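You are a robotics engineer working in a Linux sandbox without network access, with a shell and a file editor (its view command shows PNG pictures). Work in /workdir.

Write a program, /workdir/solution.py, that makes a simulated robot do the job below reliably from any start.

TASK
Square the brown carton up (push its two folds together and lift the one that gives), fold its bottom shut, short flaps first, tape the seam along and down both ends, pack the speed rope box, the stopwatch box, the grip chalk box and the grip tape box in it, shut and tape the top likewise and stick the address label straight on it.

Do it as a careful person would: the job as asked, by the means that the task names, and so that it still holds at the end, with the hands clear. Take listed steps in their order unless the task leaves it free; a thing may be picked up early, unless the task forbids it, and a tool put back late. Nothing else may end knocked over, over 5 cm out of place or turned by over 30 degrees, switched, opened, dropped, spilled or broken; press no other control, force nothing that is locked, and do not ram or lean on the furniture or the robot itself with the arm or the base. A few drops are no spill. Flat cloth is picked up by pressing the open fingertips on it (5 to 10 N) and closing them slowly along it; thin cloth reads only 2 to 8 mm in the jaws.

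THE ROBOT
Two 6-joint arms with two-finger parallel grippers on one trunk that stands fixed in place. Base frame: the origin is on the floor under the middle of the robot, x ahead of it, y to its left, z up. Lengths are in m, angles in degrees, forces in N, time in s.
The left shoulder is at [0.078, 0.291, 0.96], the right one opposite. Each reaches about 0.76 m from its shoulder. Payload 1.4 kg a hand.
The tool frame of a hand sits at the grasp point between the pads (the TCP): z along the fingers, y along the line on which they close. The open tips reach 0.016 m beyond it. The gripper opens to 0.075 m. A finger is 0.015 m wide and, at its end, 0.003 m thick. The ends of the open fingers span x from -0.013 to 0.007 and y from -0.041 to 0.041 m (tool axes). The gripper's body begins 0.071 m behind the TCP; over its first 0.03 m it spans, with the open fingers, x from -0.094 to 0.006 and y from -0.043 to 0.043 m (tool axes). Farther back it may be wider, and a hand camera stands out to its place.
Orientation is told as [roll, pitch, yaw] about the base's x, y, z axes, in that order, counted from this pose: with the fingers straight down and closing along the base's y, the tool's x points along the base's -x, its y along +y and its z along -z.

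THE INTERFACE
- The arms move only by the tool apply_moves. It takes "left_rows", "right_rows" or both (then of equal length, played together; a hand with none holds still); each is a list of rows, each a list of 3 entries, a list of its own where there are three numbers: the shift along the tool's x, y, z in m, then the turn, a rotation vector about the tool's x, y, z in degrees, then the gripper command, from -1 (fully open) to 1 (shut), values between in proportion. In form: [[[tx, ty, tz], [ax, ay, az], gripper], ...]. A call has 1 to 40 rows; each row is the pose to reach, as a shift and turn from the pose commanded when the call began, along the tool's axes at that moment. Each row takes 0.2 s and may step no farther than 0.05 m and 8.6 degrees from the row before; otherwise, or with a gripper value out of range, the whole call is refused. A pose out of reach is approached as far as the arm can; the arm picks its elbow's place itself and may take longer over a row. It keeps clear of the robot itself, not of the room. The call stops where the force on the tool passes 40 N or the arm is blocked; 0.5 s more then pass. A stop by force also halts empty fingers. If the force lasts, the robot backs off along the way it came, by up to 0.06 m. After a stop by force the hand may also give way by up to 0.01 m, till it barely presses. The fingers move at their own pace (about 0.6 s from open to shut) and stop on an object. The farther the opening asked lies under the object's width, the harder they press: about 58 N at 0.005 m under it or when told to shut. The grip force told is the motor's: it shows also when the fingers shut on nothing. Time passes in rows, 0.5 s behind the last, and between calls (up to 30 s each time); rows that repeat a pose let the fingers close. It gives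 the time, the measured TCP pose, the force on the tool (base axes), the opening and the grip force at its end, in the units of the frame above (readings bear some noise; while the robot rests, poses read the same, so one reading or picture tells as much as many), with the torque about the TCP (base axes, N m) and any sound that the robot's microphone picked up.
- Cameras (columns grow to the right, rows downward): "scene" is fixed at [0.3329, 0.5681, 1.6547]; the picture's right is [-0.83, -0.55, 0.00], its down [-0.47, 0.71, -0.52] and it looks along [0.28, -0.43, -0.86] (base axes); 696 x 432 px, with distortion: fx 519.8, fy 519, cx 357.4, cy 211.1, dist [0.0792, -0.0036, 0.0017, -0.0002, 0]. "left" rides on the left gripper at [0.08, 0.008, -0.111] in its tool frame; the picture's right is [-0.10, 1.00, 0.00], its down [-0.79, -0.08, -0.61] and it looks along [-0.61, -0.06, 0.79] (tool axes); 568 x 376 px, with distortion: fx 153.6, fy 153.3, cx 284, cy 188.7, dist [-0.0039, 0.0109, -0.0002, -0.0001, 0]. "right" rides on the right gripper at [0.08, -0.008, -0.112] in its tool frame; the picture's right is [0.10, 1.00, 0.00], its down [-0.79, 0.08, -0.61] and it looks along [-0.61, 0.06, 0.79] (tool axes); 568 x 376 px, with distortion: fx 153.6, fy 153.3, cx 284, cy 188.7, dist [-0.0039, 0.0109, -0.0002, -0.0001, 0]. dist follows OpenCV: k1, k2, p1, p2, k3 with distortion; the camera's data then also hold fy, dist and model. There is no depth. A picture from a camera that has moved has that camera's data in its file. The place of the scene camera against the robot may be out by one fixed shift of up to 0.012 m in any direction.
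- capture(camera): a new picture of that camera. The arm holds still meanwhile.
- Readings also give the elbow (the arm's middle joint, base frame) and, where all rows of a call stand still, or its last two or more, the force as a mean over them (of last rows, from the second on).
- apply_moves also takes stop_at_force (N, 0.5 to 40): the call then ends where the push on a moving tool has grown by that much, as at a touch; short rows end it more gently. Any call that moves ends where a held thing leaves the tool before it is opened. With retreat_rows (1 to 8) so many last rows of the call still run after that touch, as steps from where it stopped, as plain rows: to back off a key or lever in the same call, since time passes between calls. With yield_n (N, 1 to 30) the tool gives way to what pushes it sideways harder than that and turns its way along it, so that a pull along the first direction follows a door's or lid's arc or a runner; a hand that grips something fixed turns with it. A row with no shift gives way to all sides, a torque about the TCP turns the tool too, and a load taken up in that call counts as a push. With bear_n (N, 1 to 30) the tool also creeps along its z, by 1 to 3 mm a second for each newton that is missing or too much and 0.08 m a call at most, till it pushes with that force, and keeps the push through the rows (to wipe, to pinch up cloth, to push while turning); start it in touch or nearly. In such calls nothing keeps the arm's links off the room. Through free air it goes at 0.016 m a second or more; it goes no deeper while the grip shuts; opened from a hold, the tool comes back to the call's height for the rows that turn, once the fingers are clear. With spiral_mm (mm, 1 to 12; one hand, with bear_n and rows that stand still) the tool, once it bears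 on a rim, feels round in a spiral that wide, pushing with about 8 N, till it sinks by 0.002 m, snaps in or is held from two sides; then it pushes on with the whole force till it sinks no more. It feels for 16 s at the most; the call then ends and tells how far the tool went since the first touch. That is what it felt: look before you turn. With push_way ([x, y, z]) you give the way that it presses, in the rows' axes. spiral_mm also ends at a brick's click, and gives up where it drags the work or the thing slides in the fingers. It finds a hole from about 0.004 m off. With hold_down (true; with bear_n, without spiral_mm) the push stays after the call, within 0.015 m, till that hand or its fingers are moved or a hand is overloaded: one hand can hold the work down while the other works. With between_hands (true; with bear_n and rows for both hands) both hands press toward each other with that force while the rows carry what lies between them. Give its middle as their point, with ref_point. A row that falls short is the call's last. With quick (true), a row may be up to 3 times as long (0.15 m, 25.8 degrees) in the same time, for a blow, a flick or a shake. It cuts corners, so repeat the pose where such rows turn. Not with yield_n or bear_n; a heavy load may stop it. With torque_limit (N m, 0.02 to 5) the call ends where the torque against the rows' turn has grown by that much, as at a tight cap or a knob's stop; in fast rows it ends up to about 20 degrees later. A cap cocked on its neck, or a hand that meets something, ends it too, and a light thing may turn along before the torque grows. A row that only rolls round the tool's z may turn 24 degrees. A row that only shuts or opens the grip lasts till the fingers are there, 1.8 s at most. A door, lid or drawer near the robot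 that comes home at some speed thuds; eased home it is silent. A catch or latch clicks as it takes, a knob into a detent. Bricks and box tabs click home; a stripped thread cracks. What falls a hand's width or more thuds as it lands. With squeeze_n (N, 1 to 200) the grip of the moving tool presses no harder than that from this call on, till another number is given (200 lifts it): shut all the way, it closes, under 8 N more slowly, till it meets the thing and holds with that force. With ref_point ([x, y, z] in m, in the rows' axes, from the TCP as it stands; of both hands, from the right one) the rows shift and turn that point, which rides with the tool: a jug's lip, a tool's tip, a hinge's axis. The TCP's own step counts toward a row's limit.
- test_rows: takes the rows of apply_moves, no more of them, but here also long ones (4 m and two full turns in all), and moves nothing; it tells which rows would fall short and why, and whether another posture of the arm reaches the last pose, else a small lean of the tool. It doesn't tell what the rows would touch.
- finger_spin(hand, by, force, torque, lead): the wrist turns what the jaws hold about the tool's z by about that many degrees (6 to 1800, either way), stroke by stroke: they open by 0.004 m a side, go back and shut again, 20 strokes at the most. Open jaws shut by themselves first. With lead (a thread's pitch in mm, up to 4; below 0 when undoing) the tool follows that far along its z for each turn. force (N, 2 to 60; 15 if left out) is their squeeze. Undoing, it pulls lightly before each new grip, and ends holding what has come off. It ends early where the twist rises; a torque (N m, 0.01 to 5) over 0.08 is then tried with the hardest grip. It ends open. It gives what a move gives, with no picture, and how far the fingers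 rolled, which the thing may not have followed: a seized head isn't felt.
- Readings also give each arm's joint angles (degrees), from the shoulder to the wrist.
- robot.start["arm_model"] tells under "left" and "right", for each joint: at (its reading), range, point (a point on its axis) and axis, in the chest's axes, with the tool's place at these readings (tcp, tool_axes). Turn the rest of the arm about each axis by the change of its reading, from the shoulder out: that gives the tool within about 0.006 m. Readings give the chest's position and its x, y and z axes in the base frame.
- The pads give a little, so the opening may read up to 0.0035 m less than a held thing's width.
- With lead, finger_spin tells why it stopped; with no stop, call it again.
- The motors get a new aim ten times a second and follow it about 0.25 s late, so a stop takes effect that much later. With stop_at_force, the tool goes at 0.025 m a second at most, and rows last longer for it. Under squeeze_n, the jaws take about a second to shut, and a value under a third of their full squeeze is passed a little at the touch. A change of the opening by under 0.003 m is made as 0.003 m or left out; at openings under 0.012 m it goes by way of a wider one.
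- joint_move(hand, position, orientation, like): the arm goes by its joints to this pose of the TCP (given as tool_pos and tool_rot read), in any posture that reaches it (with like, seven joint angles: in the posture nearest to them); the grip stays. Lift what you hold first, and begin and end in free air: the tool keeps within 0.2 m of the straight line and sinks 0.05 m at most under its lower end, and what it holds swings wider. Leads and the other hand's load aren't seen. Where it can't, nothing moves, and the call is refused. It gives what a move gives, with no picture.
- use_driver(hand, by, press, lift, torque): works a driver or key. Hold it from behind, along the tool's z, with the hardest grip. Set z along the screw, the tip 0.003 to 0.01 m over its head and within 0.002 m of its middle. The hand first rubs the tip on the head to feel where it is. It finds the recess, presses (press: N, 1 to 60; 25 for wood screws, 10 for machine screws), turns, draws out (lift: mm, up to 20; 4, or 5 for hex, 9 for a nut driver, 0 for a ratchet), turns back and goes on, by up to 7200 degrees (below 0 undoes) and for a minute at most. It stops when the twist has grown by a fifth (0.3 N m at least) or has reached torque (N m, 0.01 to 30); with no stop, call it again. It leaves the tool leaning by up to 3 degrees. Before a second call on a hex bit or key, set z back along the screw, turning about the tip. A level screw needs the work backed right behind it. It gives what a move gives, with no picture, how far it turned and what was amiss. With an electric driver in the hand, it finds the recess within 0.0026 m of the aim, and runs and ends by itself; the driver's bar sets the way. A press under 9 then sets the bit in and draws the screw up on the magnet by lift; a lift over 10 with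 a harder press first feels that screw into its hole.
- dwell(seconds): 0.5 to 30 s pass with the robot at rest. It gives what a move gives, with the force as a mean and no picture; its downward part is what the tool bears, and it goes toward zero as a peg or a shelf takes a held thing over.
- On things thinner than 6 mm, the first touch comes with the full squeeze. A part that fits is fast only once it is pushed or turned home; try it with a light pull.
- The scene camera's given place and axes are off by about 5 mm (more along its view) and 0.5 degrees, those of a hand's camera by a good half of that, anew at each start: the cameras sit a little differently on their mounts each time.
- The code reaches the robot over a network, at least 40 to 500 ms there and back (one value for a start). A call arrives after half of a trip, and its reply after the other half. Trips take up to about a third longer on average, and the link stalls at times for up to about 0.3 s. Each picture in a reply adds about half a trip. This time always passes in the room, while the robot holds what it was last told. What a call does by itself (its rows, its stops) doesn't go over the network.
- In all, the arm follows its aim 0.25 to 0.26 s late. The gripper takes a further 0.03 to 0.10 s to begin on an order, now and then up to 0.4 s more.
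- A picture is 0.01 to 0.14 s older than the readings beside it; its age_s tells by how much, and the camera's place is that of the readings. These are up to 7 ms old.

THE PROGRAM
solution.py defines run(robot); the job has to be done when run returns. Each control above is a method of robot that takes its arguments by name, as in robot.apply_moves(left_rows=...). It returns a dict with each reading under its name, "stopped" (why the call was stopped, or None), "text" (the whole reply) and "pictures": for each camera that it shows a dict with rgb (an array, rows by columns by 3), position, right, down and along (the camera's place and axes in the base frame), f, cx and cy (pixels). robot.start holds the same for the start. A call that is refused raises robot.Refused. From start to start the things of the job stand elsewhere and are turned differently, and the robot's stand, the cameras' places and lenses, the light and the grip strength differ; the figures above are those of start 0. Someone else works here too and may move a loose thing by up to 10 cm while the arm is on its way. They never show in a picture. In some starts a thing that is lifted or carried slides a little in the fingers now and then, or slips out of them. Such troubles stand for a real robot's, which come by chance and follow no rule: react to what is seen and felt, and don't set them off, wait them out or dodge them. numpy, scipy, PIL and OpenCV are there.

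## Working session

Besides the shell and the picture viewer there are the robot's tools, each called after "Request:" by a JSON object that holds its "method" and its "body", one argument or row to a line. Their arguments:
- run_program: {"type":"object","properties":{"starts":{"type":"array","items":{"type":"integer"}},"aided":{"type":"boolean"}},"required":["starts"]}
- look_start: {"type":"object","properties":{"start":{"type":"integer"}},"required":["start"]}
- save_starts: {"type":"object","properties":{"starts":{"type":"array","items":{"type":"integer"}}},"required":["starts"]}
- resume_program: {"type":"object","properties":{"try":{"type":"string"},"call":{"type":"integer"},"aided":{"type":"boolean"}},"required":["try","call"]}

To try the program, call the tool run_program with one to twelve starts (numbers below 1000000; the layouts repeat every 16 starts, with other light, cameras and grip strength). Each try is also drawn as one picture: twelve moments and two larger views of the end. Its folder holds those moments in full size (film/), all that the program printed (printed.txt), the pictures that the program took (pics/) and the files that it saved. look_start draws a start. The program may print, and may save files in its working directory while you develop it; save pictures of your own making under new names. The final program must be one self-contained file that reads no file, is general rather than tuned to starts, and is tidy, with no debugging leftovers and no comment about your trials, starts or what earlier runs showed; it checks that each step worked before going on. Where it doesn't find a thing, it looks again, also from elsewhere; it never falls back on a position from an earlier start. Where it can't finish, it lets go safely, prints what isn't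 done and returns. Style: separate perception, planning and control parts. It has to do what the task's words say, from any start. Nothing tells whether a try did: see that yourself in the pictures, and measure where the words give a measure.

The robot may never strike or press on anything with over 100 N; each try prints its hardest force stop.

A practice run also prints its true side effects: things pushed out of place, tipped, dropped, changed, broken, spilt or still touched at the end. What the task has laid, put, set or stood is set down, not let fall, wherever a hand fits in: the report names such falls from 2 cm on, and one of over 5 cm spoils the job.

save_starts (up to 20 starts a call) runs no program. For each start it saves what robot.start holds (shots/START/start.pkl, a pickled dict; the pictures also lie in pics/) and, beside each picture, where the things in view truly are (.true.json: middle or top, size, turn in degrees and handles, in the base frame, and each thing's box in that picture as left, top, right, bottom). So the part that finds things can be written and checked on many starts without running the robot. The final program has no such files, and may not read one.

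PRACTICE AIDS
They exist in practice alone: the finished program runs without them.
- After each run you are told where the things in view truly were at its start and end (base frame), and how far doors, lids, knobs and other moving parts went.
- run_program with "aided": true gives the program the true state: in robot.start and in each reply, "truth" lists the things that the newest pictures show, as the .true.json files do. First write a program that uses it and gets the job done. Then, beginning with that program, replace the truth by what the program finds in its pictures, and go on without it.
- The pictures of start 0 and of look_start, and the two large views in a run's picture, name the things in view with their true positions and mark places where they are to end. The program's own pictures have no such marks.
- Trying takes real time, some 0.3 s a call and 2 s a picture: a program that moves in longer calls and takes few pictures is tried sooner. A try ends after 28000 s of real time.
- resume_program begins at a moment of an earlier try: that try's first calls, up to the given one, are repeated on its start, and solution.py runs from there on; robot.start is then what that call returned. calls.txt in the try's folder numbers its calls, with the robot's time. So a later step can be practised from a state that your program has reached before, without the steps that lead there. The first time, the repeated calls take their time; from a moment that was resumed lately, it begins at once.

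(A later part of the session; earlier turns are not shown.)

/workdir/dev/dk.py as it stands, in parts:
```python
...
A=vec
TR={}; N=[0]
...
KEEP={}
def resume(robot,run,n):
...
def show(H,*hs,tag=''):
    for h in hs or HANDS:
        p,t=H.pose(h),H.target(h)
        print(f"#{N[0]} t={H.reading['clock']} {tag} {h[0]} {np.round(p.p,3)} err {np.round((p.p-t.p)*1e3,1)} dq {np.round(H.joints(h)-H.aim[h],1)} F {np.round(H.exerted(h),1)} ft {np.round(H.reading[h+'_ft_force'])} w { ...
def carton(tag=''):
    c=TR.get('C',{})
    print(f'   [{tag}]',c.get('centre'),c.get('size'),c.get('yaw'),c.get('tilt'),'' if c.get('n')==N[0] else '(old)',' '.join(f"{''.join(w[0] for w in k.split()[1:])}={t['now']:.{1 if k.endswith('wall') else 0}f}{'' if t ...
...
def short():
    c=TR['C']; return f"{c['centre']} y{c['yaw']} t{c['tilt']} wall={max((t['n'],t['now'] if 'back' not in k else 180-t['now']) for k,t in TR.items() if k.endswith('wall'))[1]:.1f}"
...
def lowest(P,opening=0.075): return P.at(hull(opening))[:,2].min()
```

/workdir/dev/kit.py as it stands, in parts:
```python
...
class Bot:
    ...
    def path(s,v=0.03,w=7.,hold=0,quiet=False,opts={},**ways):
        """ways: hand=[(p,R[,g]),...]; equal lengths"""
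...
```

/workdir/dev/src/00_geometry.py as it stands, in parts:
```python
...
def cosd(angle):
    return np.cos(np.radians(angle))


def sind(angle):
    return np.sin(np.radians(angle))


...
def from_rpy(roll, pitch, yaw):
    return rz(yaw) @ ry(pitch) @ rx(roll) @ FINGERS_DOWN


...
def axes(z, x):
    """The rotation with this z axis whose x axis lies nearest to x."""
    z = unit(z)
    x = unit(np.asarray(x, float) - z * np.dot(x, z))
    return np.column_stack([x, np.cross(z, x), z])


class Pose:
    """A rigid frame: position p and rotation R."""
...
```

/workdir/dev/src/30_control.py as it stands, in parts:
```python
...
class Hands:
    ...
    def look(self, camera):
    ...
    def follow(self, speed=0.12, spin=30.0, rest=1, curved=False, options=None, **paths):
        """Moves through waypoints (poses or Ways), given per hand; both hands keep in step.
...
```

Request:
{"method": "resume_program", "body": {
  "try": "010_start9",
  "call": 22,
  "aided": true
}}

```text
start 9: the program ran to its end; ended at 66 s after 16 calls; force stops 0; side effects: none; picture: runs/025_start9/film.png
truly, at the start (base frame, m): brown carton middle [0.385, 0.005, 0.724], turned -90.0 degrees; speed rope box middle [0.447, 0.346, 0.738], turned 101.0 degrees; brown carton inside top [0.343, 0.005, 0.8], turned -90.0 degrees; stopwatch box middle [0.315, 0.2, 0.734], turned 3.0 degrees; grip chalk box middle [0.476, 0.181, 0.738], turned 15.0 degrees; grip tape box middle [0.598, 0.126, 0.737], turned -85.0 degrees; address label middle [0.586, -0.26, 0.795], turned -90.0 degrees; red tape gun middle [0.414, -0.426, 0.749], turned 10.0 degrees; brown carton left bottom flap middle [0.303, 0.03, 0.73], turned to 0.0 degrees (shut 90.0, open 0.0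); brown carton left wall middle [0.385, 0.03, 0.73], turned to 2.0 degrees (shut 90.0, open 0.0); brown carton front bottom flap middle [0.299, 0.005, 0.724], turned to 0.0 degrees (shut 90.0, open 0.0); brown carton left top flap middle [0.467, 0.03, 0.73], turned to 0.0 degrees (shut 90.0, open 0.0); brown carton front top flap middle [0.471, 0.005, 0.724], turned to 0.0 degrees (shut 90.0, open 0.0); brown carton right bottom flap middle [0.303, -0.17, 0.726], turned to -0.0 degrees (shut 90.0, open 0.0); game ball middle [0.305, -0.715, 0.733], turned 90.0 degrees; brown carton right wall middle [0.385, -0.17, 0.726], turned to 2.0 degrees (shut 90.0, open 0.0)
truly, at the end (base frame, m): brown carton middle [0.386, 0.002, 0.724], turned -91.0 degrees; speed rope box middle [0.447, 0.346, 0.738], turned 101.0 degrees; stopwatch box middle [0.315, 0.2, 0.734], turned 3.0 degrees; grip chalk box middle [0.476, 0.181, 0.738], turned 15.0 degrees; grip tape box middle [0.598, 0.126, 0.737], turned -85.0 degrees; address label middle [0.586, -0.26, 0.795], turned -90.0 degrees; brown carton right wall middle [0.383, -0.113, 0.799], turned to 79.6 degrees (shut 90.0, open 0.0); brown carton back wall middle [0.385, -0.024, 0.875], turned to 100.4 degrees (shut 90.0, open 0.0); brown carton right bottom flap middle [0.301, -0.111, 0.799], turned to -0.0 degrees (shut 90.0, open 0.0); brown carton right top flap middle [0.466, -0.115, 0.799], turned to -0.0 degrees (shut 90.0, open 0.0); brown carton back bottom flap middle [0.299, -0.023, 0.875], turned to 0.0 degrees (shut 90.0, open 0.0); brown carton back top flap middle [0.471, -0.026, 0.875], turned to 0.0 degrees (shut 90.0, open 0.0); brown carton front bottom flap middle [0.299, 0.004, 0.724], turned to 0.0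 degrees (shut 90.0, open 0.0); brown carton left wall middle [0.388, 0.091, 0.8], turned to 79.6 degrees (shut 90.0, open 0.0); brown carton left bottom flap middle [0.305, 0.092, 0.8], turned to 0.0 degrees (shut 90.0, open 0.0); brown carton left top flap middle [0.47, 0.089, 0.8], turned to 0.0 degrees (shut 90.0, open 0.0)
truly, parts that move: brown carton left bottom flap turns from 90 (shut) to 0 (open) degrees: 0 at the start, 0 to 0 on the way, 0 at the end; brown carton left wall turns from 90 (shut) to 0 (open) degrees: 2 at the start, 2 to 133.3 on the way, 79.6 at the end; brown carton front bottom flap turns from 90 (shut) to 0 (open) degrees: 0 at the start, 0 to 0 on the way, 0 at the end; brown carton left top flap turns from 90 (shut) to 0 (open) degrees: 0 at the start, 0 to 0 on the way, 0 at the end; brown carton front top flap turns from 90 (shut) to 0 (open) degrees: 0 at the start, 0 to 0 on the way, 0 at the end; brown carton right bottom flap turns from 90 (shut) to 0 (open) degrees: -0 at the start, -0 to -0 on the way, -0 at the end; brown carton right wall turns from 90 (shut) to 0 (open) degrees: 2 at the start, 2 to 133.3 on the way, 79.6 at the end; brown carton back wall turns from 90 (shut) to 0 (open) degrees: 84 at the start, 46.7 to 100.4 on the way, 100.4 at the end
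[0.386, 0.009, 0.724] y-91.0 t0 wall=133.3
  back 120 [0.386, 0.002, 0.724] y-91.0 t0 wall=120.2
  back 110 [0.386, 0.002, 0.724] y-91.0 t0 wall=108.6
  back 100 [0.386, 0.002, 0.724] y-91.0 t0 wall=96.5
  back 90 [0.386, 0.002, 0.724] y-91.0 t0 wall=86.6
[0.386, 0.002, 0.724] y-91.0 t0 wall=79.6
[0.386, 0.002, 0.724] y-91.0 t0 wall=79.6
```

```bash
cd /workdir
cat > solution.py <<'E'
import sys; sys.path.insert(0,'/workdir/dev')
from dk import *
def run(robot):
    H=resume(robot,'025',38)
    C=Pose(TR['C']['centre'],rz(TR['C']['yaw'])); C.p[2]=0.722
    T0=Pose(C.at(0.008,0,0.077),C.R)
    grip={}; S={'right':1,'left':-1}; theta,beta=52,52
    for hand,s in S.items():
        d=A(0,sind(theta),-cosd(theta)); n=A(-s,0,0); R=axes(d*cosd(beta)+n*sind(beta),n*cosd(beta)-d*sind(beta))
        grip[hand]=Pose(A(s*0.099,-0.008,0.012)-R@A(0.0075,0,0.016),R)
    def ways(T,f,out=(0,0),up=0): return {k:[Way((T@(grip[k]+A(S[k]*o,0,0)))+up*Z,OPEN,-S[k]*f*T.R[:,0])] for k,o in zip(HANDS,out)}
    H.follow(curved=True,**ways(T0,0,(0.03,0.06),0.1)); H.follow(**ways(T0,0,(0.02,0.035)),speed=0.08); H.follow(**ways(T0,0),speed=0.025,rest=3); H.look('right'); print(short()); show(H)
    H.follow(**ways(T0,12),rest=3); show(H); H.look('right'); print(short())
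    def T(phi,lift=0.012):
        p=T0.p+(A(0.41,-0.04,0)-T0.p)*phi/90; p[2]=0.722+0.123*sind(phi)+0.077*cosd(phi)+lift
        return Pose(p,T0.R@rx(-phi))
    for seq in ((0,15,30),(45,60),(75,90)):
        w=[ways(T(p),12) for p in seq]; H.follow(speed=0.06,rest=2,**{k:[x[k][0] for x in w] for k in HANDS}); H.look('right'); print(short(),T(seq[-1]).at(0,0,-0.075))
    show(H); H.follow(**ways(T(90,0),12),speed=0.03,rest=2); H.look('right'); print(short())
    H.follow(**ways(T(90,0),0),rest=2); H.follow(**ways(T(90,0),0,(0.03,0.03)),speed=0.04); H.look('right'); print(short())
    H.follow(curved=True,left=[Pose(A(0.33,0.22,0.98),from_rpy(0,0,0))],right=[Pose(A(0.33,-0.3,0.98),from_rpy(0,0,0))]); H.look('left'); H.look('right'); H.look('scene'); carton()
E
```

```text
(no output)
```

Request:
{"method": "resume_program", "body": {
  "try": "025_start9",
  "call": 38,
  "aided": true
}}

```text
start 9: the program ran to its end; ended at 99 s after 21 calls; force stops 0; side effects: none; picture: runs/026_start9/film.png
truly, at the start (base frame, m): brown carton middle [0.385, 0.005, 0.724], turned -90.0 degrees; speed rope box middle [0.447, 0.346, 0.738], turned 101.0 degrees; brown carton inside top [0.343, 0.005, 0.8], turned -90.0 degrees; stopwatch box middle [0.315, 0.2, 0.734], turned 3.0 degrees; grip chalk box middle [0.476, 0.181, 0.738], turned 15.0 degrees; grip tape box middle [0.598, 0.126, 0.737], turned -85.0 degrees; address label middle [0.586, -0.26, 0.795], turned -90.0 degrees; red tape gun middle [0.414, -0.426, 0.749], turned 10.0 degrees; brown carton left bottom flap middle [0.303, 0.03, 0.73], turned to 0.0 degrees (shut 90.0, open 0.0); brown carton left wall middle [0.385, 0.03, 0.73], turned to 2.0 degrees (shut 90.0, open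 0.0); brown carton front bottom flap middle [0.299, 0.005, 0.724], turned to 0.0 degrees (shut 90.0, open 0.0); brown carton left top flap middle [0.467, 0.03, 0.73], turned to 0.0 degrees (shut 90.0, open 0.0); brown carton front top flap middle [0.471, 0.005, 0.724], turned to 0.0 degrees (shut 90.0, open 0.0); brown carton right bottom flap middle [0.303, -0.17, 0.726], turned to -0.0 degrees (shut 90.0, open 0.0); game ball middle [0.305, -0.715, 0.733], turned 90.0 degrees; brown carton right wall middle [0.385, -0.17, 0.726], turned to 2.0 degrees (shut 90.0, open 0.0)
truly, at the end (base frame, m): brown carton middle [0.387, 0.096, 0.724], turned -77.0 degrees; speed rope box middle [0.447, 0.346, 0.738], turned 101.0 degrees; brown carton inside top [0.346, 0.087, 0.8], turned -77.0 degrees; stopwatch box middle [0.311, 0.212, 0.734], turned 13.0 degrees; grip chalk box middle [0.465, 0.244, 0.738], turned 13.0 degrees; grip tape box middle [0.598, 0.126, 0.737], turned -85.0 degrees; address label middle [0.586, -0.26, 0.795], turned -90.0 degrees; brown carton left wall middle [0.375, 0.148, 0.785], turned to 50.2 degrees (shut 90.0, open 0.0); brown carton left bottom flap middle [0.295, 0.13, 0.785], turned to -0.0 degrees (shut 90.0, open 0.0); brown carton left top flap middle [0.455, 0.167, 0.784], turned to 0.1 degrees (shut 90.0, open 0.0); brown carton back wall middle [0.408, 0.003, 0.843], turned to 129.8 degrees (shut 90.0, open 0.0); brown carton back bottom flap middle [0.324, -0.016, 0.843], turned to 0.0 degrees (shut 90.0, open 0.0); red tape gun middle [0.414, -0.426, 0.749], turned 10.0 degrees; brown carton back top flap middle [0.492, 0.022, 0.842], turned to 1.6 degrees (shut 90.0, open 0.0); brown carton front bottom flap middle [0.303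, 0.077, 0.724], turned to 0.7 degrees (shut 90.0, open 0.0); brown carton front top flap middle [0.471, 0.115, 0.725], turned to 1.1 degrees (shut 90.0, open 0.0)
truly, parts that move: brown carton left bottom flap turns from 90 (shut) to 0 (open) degrees: 0 at the start, 0 to 0 on the way, -0 at the end; brown carton left wall turns from 90 (shut) to 0 (open) degrees: 2 at the start, 2 to 133.3 on the way, 50.2 at the end; brown carton front bottom flap turns from 90 (shut) to 0 (open) degrees: 0 at the start, 0 to 0.7 on the way, 0.7 at the end; brown carton left top flap turns from 90 (shut) to 0 (open) degrees: 0 at the start, 0 to 0.1 on the way, 0.1 at the end; brown carton front top flap turns from 90 (shut) to 0 (open) degrees: 0 at the start, 0 to 1.1 on the way, 1.1 at the end; brown carton right bottom flap turns from 90 (shut) to 0 (open) degrees: -0 at the start, -0 to 0.2 on the way, 0.2 at the end; brown carton right wall turns from 90 (shut) to 0 (open) degrees: 2 at the start, 2 to 133.3 on the way, 41.5 at the end; brown carton back wall turns from 90 (shut) to 0 (open) degrees: 84 at the start, 46.7 to 139.2 on the way, 129.8 at the end
[0.395, 0.007, 0.724] y-84.0 t0 wall=81.5
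#42 t=75.0  l [0.381 0.112 0.814] err [4.1 1.5 0.2] dq [-0.3 -0.1 -0.5  0.6  0.3  0.1] F [ 0.2 -1.   0.2] ft [-2.  3.  5.] w 0.0751
#42 t=75.0  r [ 0.374 -0.124  0.811] err [ 1.7 -2.  -2. ] dq [-0.2  0.2 -0.   0.2  0.7  0.3] F [-0.2  0.8  0.2] ft [ 2. -5.  4.] w 0.0745
#43 t=77.7  l [0.361 0.091 0.824] err [-16.  -19.   10.5] dq [ 2.5 -0.  -0.6 -0.6 -4.9  0.4] F [-0.3 -1.  -0.1] ft [-2.  3.  2.] w 0.0751
#43 t=77.7  r [ 0.359 -0.105  0.822] err [-13.9  17.5   8.1] dq [ 2.4  0.2 -0.5 -0.6 -4.1  0.6] F [-0.9  0.9  0.3] ft [-1. -3.  2.] w 0.0745
[0.397, 0.004, 0.773] y-83.0 t29 wall=52.7
[0.392, 0.016, 0.765] y-82.0 t24 wall=52.0 [ 0.3564 -0.0167  0.7972]
[0.391, 0.039, 0.724] y-89.0 t0 wall=68.8 [ 0.337  -0.0275  0.8415]
[0.39, 0.059, 0.724] y-88.0 t0 wall=55.0 [ 0.335  -0.0387  0.857 ]
#50 t=86.5  l [0.427 0.047 0.89 ] err [  0.4 -29.2  22.2] dq [ 3.3 -0.5 -0.8 -1.4 -6.7 -0.6] F [-0.3  0.8 -1.2] ft [-7.  1.  2.] w 0.0751
#50 t=86.5  r [ 0.424 -0.132  0.882] err [ 1.5 24.1 13.6] dq [ 2.9 -0.1 -0.3  0.6 -5.3 -0.4] F [ 0.3  0.7 -0.6] ft [-9.  3.  2.] w 0.0745
[0.39, 0.069, 0.724] y-88.0 t0 wall=49.3
[0.387, 0.097, 0.724] y-77.0 t0 wall=41.5
   [] [0.387, 0.096, 0.724] [0.2, 0.096, 0.004] -77.0 0  bbf=0 btf=2 bw=129.8 fbf=1 ftf=1 lbf=-0 ltf=0 lw=50.2 rbf=0? rtf=-0? rw=41.5?
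```

```bash
cd /workdir; cat > solution.py <<'E'
import sys; sys.path.insert(0,'/workdir/dev')
from dk import *
def run(robot):
    H=resume(robot,'025',38); a=79.6
    C=Pose(TR['C']['centre'],rz(TR['C']['yaw'])); C.p[2]=0.722
    T0=Pose(C.at(0.075*cosd(a),0,0.002+0.0765*sind(a)),C.R)
    S={'right':1,'left':-1}; beta,gam=45,45; at=A(0.0065,0,0.0155)
    def R(s,theta):
        d=A(0,sind(theta),-cosd(theta)); n=A(-s,0,0); t=A(0,-cosd(theta),-sind(theta))
        return T0.R@axes(d*cosd(beta)+n*sind(beta),sind(gam)*(n*cosd(beta)-d*sind(beta))+cosd(gam)*t)
    def ways(p,theta,f,out=0): return {k:[Way(Pose(p+S[k]*(0.103+out)*T0.R[:,0]-R(S[k],theta)@at,R(S[k],theta)),SHUT,-S[k]*f*T0.R[:,0],at)] for k in HANDS}
    p0=T0.at(0,-0.036,0)
    print([lowest(w[0].pose,0) for w in ways(p0,35,0).values()])
    H.follow(curved=True,**ways(p0+0.12*Z,35,0,0.04)); H.follow(**ways(p0,35,0,0.02),speed=0.08); H.follow(**ways(p0,35,0),speed=0.025,rest=3); H.look('right'); print(short()); show(H)
    H.follow(**ways(p0,35,6),rest=3); show(H); H.look('right'); print(short())
    p1=A(0.41,-0.04,0.722+0.159)
    for t,up in ((0.33,0.045),(0.67,0.04),(1,0.025)):
        H.follow(speed=0.06,rest=3,**ways(p0+t*(p1-p0)+up*Z,35-50*t,6)); H.look('right'); print(short())
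    show(H); H.follow(**ways(p1+0.002*Z,-15,6),speed=0.03,rest=2); H.look('right'); print(short())
    H.follow(**ways(p1,-15,0),rest=2); H.follow(**ways(p1,-15,0,0.03),speed=0.04); H.look('right'); print(short())
    H.follow(curved=True,left=[Pose(A(0.33,0.22,0.98),from_rpy(0,0,0))],right=[Pose(A(0.33,-0.3,0.98),from_rpy(0,0,0))]); H.look('left'); H.look('right'); H.look('scene'); carton()
E
```

```text
(no output)
```

Request:
{"method": "resume_program", "body": {
  "try": "025_start9",
  "call": 38,
  "aided": true
}}

```text
start 9: the program ran to its end; ended at 95 s after 21 calls; force stops 0; side effects: none; picture: runs/027_start9/film.png
truly, at the start (base frame, m): brown carton middle [0.385, 0.005, 0.724], turned -90.0 degrees; speed rope box middle [0.447, 0.346, 0.738], turned 101.0 degrees; brown carton inside top [0.343, 0.005, 0.8], turned -90.0 degrees; stopwatch box middle [0.315, 0.2, 0.734], turned 3.0 degrees; grip chalk box middle [0.476, 0.181, 0.738], turned 15.0 degrees; grip tape box middle [0.598, 0.126, 0.737], turned -85.0 degrees; address label middle [0.586, -0.26, 0.795], turned -90.0 degrees; red tape gun middle [0.414, -0.426, 0.749], turned 10.0 degrees; brown carton left bottom flap middle [0.303, 0.03, 0.73], turned to 0.0 degrees (shut 90.0, open 0.0); brown carton left wall middle [0.385, 0.03, 0.73], turned to 2.0 degrees (shut 90.0, open 0.0); brown carton front bottom flap middle [0.299, 0.005, 0.724], turned to 0.0 degrees (shut 90.0, open 0.0); brown carton left top flap middle [0.467, 0.03, 0.73], turned to 0.0 degrees (shut 90.0, open 0.0); brown carton front top flap middle [0.471, 0.005, 0.724], turned to 0.0 degrees (shut 90.0, open 0.0); brown carton right bottom flap middle [0.303, -0.17, 0.726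], turned to -0.0 degrees (shut 90.0, open 0.0); game ball middle [0.305, -0.715, 0.733], turned 90.0 degrees; brown carton right wall middle [0.385, -0.17, 0.726], turned to 2.0 degrees (shut 90.0, open 0.0)
truly, at the end (base frame, m): brown carton middle [0.391, 0.02, 0.724], turned -93.0 degrees; speed rope box middle [0.447, 0.346, 0.738], turned 101.0 degrees; stopwatch box middle [0.315, 0.2, 0.734], turned 3.0 degrees; grip chalk box middle [0.476, 0.181, 0.738], turned 15.0 degrees; grip tape box middle [0.598, 0.126, 0.737], turned -85.0 degrees; address label middle [0.586, -0.26, 0.795], turned -90.0 degrees; brown carton left bottom flap middle [0.313, 0.104, 0.798], turned to -0.0 degrees (shut 90.0, open 0.0); brown carton left wall middle [0.396, 0.1, 0.798], turned to 73.2 degrees (shut 90.0, open 0.0); brown carton left top flap middle [0.478, 0.096, 0.798], turned to 0.0 degrees (shut 90.0, open 0.0); brown carton back bottom flap middle [0.303, -0.019, 0.871], turned to 0.0 degrees (shut 90.0, open 0.0); brown carton back wall middle [0.389, -0.023, 0.871], turned to 106.8 degrees (shut 90.0, open 0.0); brown carton right bottom flap middle [0.303, -0.099, 0.797], turned to -0.0 degrees (shut 90.0, open 0.0); brown carton right wall middle [0.385, -0.103, 0.797], turned to 73.2 degrees (shut 90.0, open 0.0); red tape gun middle [0.414, -0.426, 0.749], turned 10.0 degrees; brown carton right top flap middle [0.467, -0.108, 0.797], turned to -0.0 degrees (shut 90.0, open 0.0); brown carton back top flap middle [0.475, -0.028, 0.871], turned to 0.0 degrees (shut 90.0, open 0.0)
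truly, parts that move: brown carton left bottom flap turns from 90 (shut) to 0 (open) degrees: 0 at the start, 0 to 0 on the way, -0 at the end; brown carton left wall turns from 90 (shut) to 0 (open) degrees: 2 at the start, 2 to 79.6 on the way, 73.2 at the end; brown carton front bottom flap turns from 90 (shut) to 0 (open) degrees: 0 at the start, 0 to 0 on the way, 0 at the end; brown carton left top flap turns from 90 (shut) to 0 (open) degrees: 0 at the start, 0 to 0 on the way, 0 at the end; brown carton front top flap turns from 90 (shut) to 0 (open) degrees: 0 at the start, 0 to 0 on the way, 0 at the end; brown carton right bottom flap turns from 90 (shut) to 0 (open) degrees: -0 at the start, -0 to -0 on the way, -0 at the end; brown carton right wall turns from 90 (shut) to 0 (open) degrees: 2 at the start, 2 to 79.6 on the way, 73.2 at the end; brown carton back wall turns from 90 (shut) to 0 (open) degrees: 100.4 at the start, 100.4 to 106.8 on the way, 106.8 at the end
[np.float64(0.7964521888224967), np.float64(0.7964521888224967)]
[0.386, 0.002, 0.724] y-91.0 t0 wall=79.6
#42 t=73.7  l [0.347 0.108 0.805] err [-3.7  1.8 -3.2] dq [-0.1  0.1  0.5  0.4  0.3  0.3] F [ 0.3 -0.6  0.1] ft [-1.  2.  4.] w 0.0
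#42 t=73.7  r [ 0.345 -0.129  0.806] err [-2.1 -0.9 -2.6] dq [-0.1  0.4  0.2  0.2  0.1  0.3] F [ 0.2  0.5 -0.1] ft [ 1. -4.  3.] w 0.0
#43 t=75.9  l [0.351 0.102 0.812] err [-0.  -4.5  3.6] dq [ 0.5 -0.  -0.1 -0.9 -0.7  0.6] F [-0.9 -2.9  0.6] ft [-2.  5.  2.] w 0.0
#43 t=75.9  r [ 0.344 -0.125  0.809] err [-3.   3.4  0.6] dq [ 0.4  0.4  0.2 -0.6 -0.8  0.6] F [-0.4  3.7  0.3] ft [-2. -7.  0.] w 0.0
[0.386, 0.002, 0.724] y-91.0 t0 wall=79.4
[0.391, 0.02, 0.724] y-93.0 t0 wall=73.2
[0.391, 0.02, 0.724] y-93.0 t0 wall=73.2
[0.391, 0.02, 0.724] y-93.0 t0 wall=73.2
#50 t=83.7  l [0.416 0.062 0.922] err [ -2.3 -14.9   9.7] dq [ 1.5 -0.3 -0.1 -1.  -2.8  1.4] F [-0.1 -0.   0.2] ft [-6.  2. -0.] w 0.0
#50 t=83.7  r [ 0.413 -0.143  0.921] err [-1.7 14.7  8.4] dq [ 1.5  0.  -0.1  0.2 -3.2  0.6] F [0.4 0.1 0.1] ft [-7.  2. -0.] w 0.0
[0.391, 0.02, 0.724] y-93.0 t0 wall=73.2
[0.391, 0.02, 0.724] y-93.0 t0 wall=73.2
   [] [0.391, 0.02, 0.724] [0.2, 0.096, 0.004] -93.0 0  bbf=0 btf=0 bw=106.8 fbf=0? ftf=0? lbf=-0 ltf=0 lw=73.2 rbf=-0 rtf=-0 rw=73.2
```

```bash
cd /workdir; ls; ls dev dev/src runs
```

```text
dev
pics
runs
shots
solution.py
start0
v
dev:
__pycache__
an1.py
an2.py
an3.py
an4.py
an5.py
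an6.py
an7.py
an8.py
an9.py
cal
dk.py
e1.py
kin0.py
kit.py
p.sh
src
t.py

dev/src:
00_geometry.py
10_calibration.py
30_control.py
60_job.py

runs:
002_start4
003_start4
004_start4
005_start9
006_start4
006_start9
007_start9
008_start9
009_start9
010_start9
011_start9
012_start9
013_start9
014_start9
015_start9
016_start9
017_start9
018_start9
019_start9
020_start9
021_start9
022_start9
023_start9
024_start9
025_start9
026_start9
027_start9
```

```bash
cd /workdir; cat dev/src/00_geometry.py dev/src/30_control.py
```

```text
import cv2
import numpy as np
from scipy.optimize import least_squares
from scipy.spatial.transform import Rotation

# =====================================================================================
# Geometry: rotations, the arms' kinematics, cameras
# =====================================================================================

HANDS = ("left", "right")
X, Y, Z = np.eye(3)
FINGERS_DOWN = np.diag([-1.0, 1.0, -1.0])


class Failed(Exception):
    """A step that could not be done or confirmed."""


def vec(*values):
    return np.array(values, float)


def unit(v):
    return np.asarray(v, float) / np.linalg.norm(v)


def wrap(angle, period=360.0):
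    return (angle + period / 2) % period - period / 2


def cosd(angle):
    return np.cos(np.radians(angle))


def sind(angle):
    return np.sin(np.radians(angle))


def atand(y, x):
    return np.degrees(np.arctan2(y, x))


def rx(a):
    c, s = cosd(a), sind(a)
    return np.array([[1, 0, 0], [0, c, -s], [0, s, c]])


def ry(a):
    c, s = cosd(a), sind(a)
    return np.array([[c, 0, s], [0, 1, 0], [-s, 0, c]])


def rz(a):
    c, s = cosd(a), sind(a)
    return np.array([[c, -s, 0], [s, c, 0], [0, 0, 1]])


def rotation(rotvec):
    return cv2.Rodrigues(np.radians(np.asarray(rotvec, float)))[0]


def rotvec(R):
    return Rotation.from_matrix(R).as_rotvec(degrees=True)


def from_rpy(roll, pitch, yaw):
    return rz(yaw) @ ry(pitch) @ rx(roll) @ FINGERS_DOWN


def to_rpy(R):
    return Rotation.from_matrix(R @ FINGERS_DOWN).as_euler("xyz", degrees=True)


def axes(z, x):
    """The rotation with this z axis whose x axis lies nearest to x."""
    z = unit(z)
    x = unit(np.asarray(x, float) - z * np.dot(x, z))
    return np.column_stack([x, np.cross(z, x), z])


class Pose:
    """A rigid frame: position p and rotation R."""

    def __init__(self, p, R=np.eye(3)):
        self.p, self.R = np.array(p, float), np.array(R, float)

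    def __matmul__(self, other):
        return Pose(self.p + self.R @ other.p, self.R @ other.R)

    def __add__(self, shift):
        return Pose(self.p + shift, self.R)

    def inverse(self):
        return Pose(-self.R.T @ self.p, self.R.T)

    def at(self, *point):
        """Local points (one as three numbers, or an array of them) in the outer frame."""
        return self.p + np.asarray(point[0] if len(point) == 1 else point, float) @ self.R.T

    def local(self, points):
        return (np.asarray(points, float) - self.p) @ self.R

    def blend(self, other, t):
        return Pose(self.p + t * (other.p - self.p), self.R @ rotation(t * rotvec(self.R.T @ other.R)))

    def gap(self, other):
        """Distance and angle to another pose."""
        return np.linalg.norm(other.p - self.p), np.linalg.norm(rotvec(self.R.T @ other.R))

    @property
    def yaw(self):
        return atand(self.R[1, 0], self.R[0, 0])


class Arm:
    """Kinematics of one arm, with its calibration. Joint vectors are readings, in degrees."""

    LOW = vec(-148, -88, 17, -88, 2, -118)
    HIGH = vec(173, 118, 175, 88, 178, 118)
    UPPER, FORE, WRIST = 0.264, vec(-0.06, 0, 0.245), 0.074
    TOOL = vec(0.044, 0, 0.1663)

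    def __init__(self, name):
        self.name = name
        self.side = 1 if name == "right" else -1
        self.base = vec(0.06, -0.3 * self.side, 0.96)
        self.offsets = np.zeros(6)
        self.mount = None

    def chain(self, q):
        """Shoulder, elbow and the two wrist points, and the tool's pose, at these joint angles."""
        s = self.side
        R = rz(s * q[0])
        shoulder = self.base + 0.02 * R[:, 0]
        R = R @ ry(q[1])
        elbow = shoulder + self.UPPER * R[:, 2]
        R = R @ ry(q[2])
        wrist = elbow + R @ self.FORE
        R = R @ ry(q[3])
        cuff = wrist + self.WRIST * R[:, 2]
        R = R @ rx(s * (q[4] - 90)) @ rz(s * q[5])
        return [shoulder, elbow, wrist, cuff], Pose(cuff + R @ self.TOOL, R)

    def solve(self, pose):
        """Joint angles of the elbow-up posture at this pose, or None if it is too far."""
        s = self.side
        w = pose.p - pose.R @ self.TOOL - self.base
        turn = atand(w[1], w[0])
        M = rz(-turn) @ pose.R
        swing = np.degrees(np.arcsin(np.clip(-M[1, 2], -1, 1)))
        pitch = atand(M[0, 2], M[2, 2])
        N = (ry(pitch) @ rx(swing)).T @ M
        r = np.hypot(w[0], w[1]) - 0.02 - self.WRIST * sind(pitch)
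        z = w[2] - self.WRIST * cosd(pitch)
        fore = np.linalg.norm(self.FORE)
        c = (r * r + z * z - self.UPPER ** 2 - fore ** 2) / (2 * self.UPPER * fore)
        if abs(c) > 1:
            return None
        bend = np.degrees(np.arccos(c))
        lift = atand(r, z) - atand(fore * sind(bend), self.UPPER + fore * cosd(bend))
        elbow = bend - atand(self.FORE[0], self.FORE[2])
        return vec(s * turn, lift, elbow, wrap(pitch - lift - elbow), 90 + s * swing, s * atand(N[1, 0], N[0, 0]))

    def jacobian(self, q):
        """Motion of the tool (linear, angular) for a radian of each joint."""
        (shoulder, elbow, wrist, cuff), tool = self.chain(q + self.offsets)
        pitch = rz(self.side * (q[0] + self.offsets[0]))[:, 1]
        swing = np.cross(pitch, unit(cuff - wrist))
        joints = [(self.base, self.side * Z), (shoulder, pitch), (elbow, pitch), (wrist, pitch),
                  (cuff, self.side * swing), (cuff, self.side * tool.R[:, 2])]
        return np.array([np.r_[np.cross(axis, tool.p - point), axis] for point, axis in joints]).T

    def nominal(self, q):
        return self.chain(q)[1]

    def tool(self, q):
        """Where the tool truly is at these readings."""
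        return self.nominal(q + self.offsets)

    def joints(self, pose):
        """The readings at which the tool truly is at this pose, or None."""
        q = self.solve(pose)
        return None if q is None else q - self.offsets

    def margin(self, pose):
        """Degrees left to the nearest joint limit; negative if the pose is out of reach."""
        q = self.joints(pose)
        return -99.0 if q is None else min((q - self.LOW).min(), (self.HIGH - q).min())


class View:
    """A picture with its camera."""

    def __init__(self, picture, name, joints=None):
        self.name, self.joints = name, joints
        self.rgb = np.ascontiguousarray(picture["rgb"], np.uint8)
        u, _, v = np.linalg.svd(np.column_stack([picture["right"], picture["down"], picture["along"]]))
        self.pose = Pose(picture["position"], u @ v)
        self.K = np.array([[picture["f"], 0, picture["cx"]], [0, picture.get("fy", picture["f"]), picture["cy"]], [0, 0, 1]])
        self.dist = np.array(picture.get("dist", [0] * 5), float)

    def project(self, points):
        """Pixels of these points; those far off the camera's axis come out far off the picture."""
        c = self.pose.local(points)
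        ahead = c[..., 2] > 0.35 * np.linalg.norm(c, axis=-1)
        x, y = np.moveaxis(c[..., :2] / np.where(ahead, c[..., 2], 1.0)[..., None], -1, 0)
        k1, k2, p1, p2, k3 = self.dist
        r = x * x + y * y
        gain = 1 + r * (k1 + r * (k2 + r * k3))
        u = x * gain + 2 * p1 * x * y + p2 * (r + 2 * x * x)
        v = y * gain + p1 * (r + 2 * y * y) + 2 * p2 * x * y
        pixels = np.stack([u * self.K[0, 0] + self.K[0, 2], v * self.K[1, 1] + self.K[1, 2]], -1)
        return np.where(ahead[..., None], pixels, -1e4)

    def bearings(self, pixels):
        """Unit rays of these pixels in the camera's own frame."""
        points = np.asarray(pixels, float).reshape(-1, 1, 2)
        n = cv2.undistortPointsIter(points, self.K, self.dist, None, None, (3, 40, 1e-7)).reshape(-1, 2)
        rays = np.column_stack([n, np.ones(len(n))])
        return rays / np.linalg.norm(rays, axis=1, keepdims=True)

    def on_level(self, pixels, z):
        rays = self.bearings(pixels) @ self.pose.R.T
        return self.pose.p + rays * ((z - self.pose.p[2]) / rays[:, 2])[:, None]


# =====================================================================================
# Control: motion of the two hands
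# =====================================================================================

OPEN, SHUT, MAX_OPENING = -1.0, 1.0, 0.075
TIP = vec(0, 0, 0.016)
FREE = np.zeros(3)


def grip_for(opening):
    return float(np.clip(1 - 2 * opening / MAX_OPENING, OPEN, SHUT))


class Way:
    """A waypoint: the tool's pose, the grip, and the force it is to exert at a point given in its own frame.

    What is left out stays as it was."""

    def __init__(self, pose=None, grip=None, push=None, at=TIP):
        self.pose, self.grip, self.push, self.at = pose, grip, push, at


class Hands:
    """Moves the hands along paths of true poses, making up for the joints' offsets and friction."""

    FRICTION = vec(0.43, 1.05, 1.0, 1.0, 0.9, 0.9)
    STIFFNESS = np.radians(vec(80, 80, 80, 10, 10, 10))

    def __init__(self, robot):
        self.robot = robot
        self.reading = robot.start
        self.arms = {name: Arm(name) for name in HANDS}
        self.sent = {name: self.read_pose(name) for name in HANDS}
        self.aim = {name: self.joints(name) for name in HANDS}
        self.lead = {name: np.zeros(6) for name in HANDS}
        self.grip = {name: OPEN for name in HANDS}
        self.push = {name: np.zeros(6) for name in HANDS}
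        self.load = {name: None for name in HANDS}
        for name, arm in self.arms.items():
            arm.mount = self.sent[name].inverse() @ View(robot.start["pictures"][name], name).pose

    # ---- readings

    def call(self, control, **arguments):
        reply = getattr(self.robot, control)(**arguments)
        if "left_tool_pos" in reply:
            self.reading = reply
        return reply

    def read_pose(self, hand):
        return Pose(self.reading[hand + "_tool_pos"], from_rpy(*self.reading[hand + "_tool_rot"]))

    def joints(self, hand):
        return np.delete(np.array(self.reading[hand + "_joint angles"], float), 2)

    def pose(self, hand):
        """Where the tool truly is."""
        return self.arms[hand].tool(self.joints(hand))

    def target(self, hand):
        """Where the tool was last told to be."""
        return self.arms[hand].tool(self.aim[hand])

    def opening(self, hand):
        return self.reading[hand + "_width"]

    def look(self, camera):
        view = View(self.call("capture", camera=camera)["pictures"][camera], camera)
        view.hidden = np.zeros(view.rgb.shape[:2], bool)
        if camera in HANDS:
            view.joints = self.joints(camera)
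            view.pose = self.pose(camera) @ self.arms[camera].mount
            view.hidden = gripper_mask(view, self.arms[camera], self.opening(camera))
        return view

    # ---- motion

    def strain(self, hand, q, wrench):
        """How far the joints must be told beyond q to exert this wrench and to bear what the hand carries."""
        arm = self.arms[hand]
        if self.load[hand]:
            weight, centre = self.load[hand]
            wrench = wrench + weight * np.r_[Z, np.cross(arm.tool(q).R @ centre, Z)]
        return arm.jacobian(q).T @ wrench / self.STIFFNESS

    def play(self, tracks, rest=1, **options):
        """Plays tracks of (joints, grip, wrench), one entry a row, for one hand or both together."""
        rows = {}
        for hand, track in tracks.items():
            arm, lead = self.arms[hand], self.lead[hand]
            last = self.aim[hand] + self.strain(hand, self.aim[hand], self.push[hand])
            rows[hand] = []
            for q, grip, wrench in track + track[-1:] * rest:
                strained = q + self.strain(hand, q, wrench)
                lead = np.clip(lead + 4 * (strained - last), -self.FRICTION, self.FRICTION)
                rows[hand].append((arm.nominal(np.clip(strained + lead, arm.LOW + 0.3, arm.HIGH - 0.3)), grip))
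                last = strained
            self.aim[hand], self.lead[hand], self.push[hand] = q, lead, wrench
        steps, last = [], {hand: self.sent[hand] for hand in tracks}
        for row in zip(*rows.values()):
            gaps = np.array([last[hand].gap(pose) for hand, (pose, _) in zip(tracks, row)])
            parts = int((gaps / (0.048, 8.3)).max()) + 1
            steps += [{hand: (last[hand].blend(pose, k / parts), grip) for hand, (pose, grip) in zip(tracks, row)}
                      for k in range(1, parts + 1)]
            last = {hand: pose for hand, (pose, _) in zip(tracks, row)}
        for begin in range(0, len(steps), 40):
            arguments = {}
            for hand in tracks:
                back = self.sent[hand].inverse()
                moves = [(back @ step[hand][0], step[hand][1]) for step in steps[begin:begin + 40]]
                arguments[hand + "_rows"] = [[move.p.tolist(), rotvec(move.R).tolist(), float(grip)] for move, grip in moves]
                self.sent[hand], self.grip[hand] = steps[begin:begin + 40][-1][hand]
            reply = self.call("apply_moves", **arguments, **options)
            if reply["stopped"] or "out of reach" in reply["text"]:
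                for hand in tracks:
                    self.resync(hand)
                return False
        return True

    def resync(self, hand):
        """Makes the commanded pose known again after a call that ended early."""
        q, pose = self.joints(hand), self.read_pose(hand)
        try:
            self.call("joint_move", hand=hand, position=pose.p.tolist(), orientation=to_rpy(pose.R).tolist(),
                      like=np.insert(q, 2, 0).tolist())
        except self.robot.Refused:
            pass
        self.sent[hand], self.aim[hand], self.lead[hand], self.push[hand] = pose, q, np.zeros(6), np.zeros(6)

    def follow(self, speed=0.12, spin=30.0, rest=1, curved=False, options=None, **paths):
        """Moves through waypoints (poses or Ways), given per hand; both hands keep in step.

        Legs are straight, or with `curved` straight in joint space."""
        tracks = {hand: [] for hand in paths}
        state = {hand: (self.target(hand), self.aim[hand], self.grip[hand], self.push[hand]) for hand in paths}
        for ways in zip(*paths.values()):
            goal, count = {}, 1
            for hand, way in zip(paths, ways):
                way = way if isinstance(way, Way) else Way(way)
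                before, q_before, grip, wrench_before = state[hand]
                pose = way.pose or before
                q = self.reach(hand, pose) if way.pose else q_before
                wrench = wrench_before if way.push is None else np.r_[way.push, np.cross(pose.R @ way.at, way.push)]
                goal[hand] = (pose, q, grip if way.grip is None else way.grip, wrench)
                distance, angle = before.gap(pose)
                seconds = max(distance / speed, angle / spin, abs(q - q_before).max() / (1.5 * spin),
                              np.linalg.norm((wrench - wrench_before)[:3]) / 12)
                count = max(count, int(np.ceil(seconds / 0.2 - 1e-3)))
            for hand in paths:
                (a, qa, _, wa), (b, qb, grip, wb) = state[hand], goal[hand]
                tracks[hand] += [(qa + t * (qb - qa) if curved or a is b else self.reach(hand, a.blend(b, t)),
                                  grip, wa + t * (wb - wa)) for t in np.arange(1, count + 1) / count]
            state = goal
        return self.play(tracks, rest, **(options or {}))

    def reach(self, hand, pose):
        arm = self.arms[hand]
        if arm.margin(pose) < -2:
            raise Failed(f"the {hand} hand cannot reach {np.round(pose.p, 3).tolist()}")
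        return arm.joints(pose)

    def move(self, hand, *waypoints, **settings):
        return self.follow(**{hand: waypoints}, **settings)

    def shift(self, hand, by, **settings):
        return self.move(hand, self.target(hand) + by, **settings)

    def set_grip(self, hand, grip, squeeze=None):
        return self.move(hand, Way(grip=grip), rest=5, options={"squeeze_n": squeeze} if squeeze else None)

    def exerted(self, hand):
        """The force that the tool exerts, from how far the joints are held back."""
        arm, q = self.arms[hand], self.joints(hand)
        torque = self.STIFFNESS * (arm.solve(self.sent[hand]) - q - self.lead[hand] - self.strain(hand, q, np.zeros(6)))
        J = arm.jacobian(q)
        at_tip = J[:3] + np.cross(J[3:].T, arm.tool(q).R @ TIP).T
        weight = 1 / (self.STIFFNESS * self.FRICTION)
        return np.linalg.lstsq(at_tip.T * weight[:, None], torque * weight, rcond=None)[0]
```

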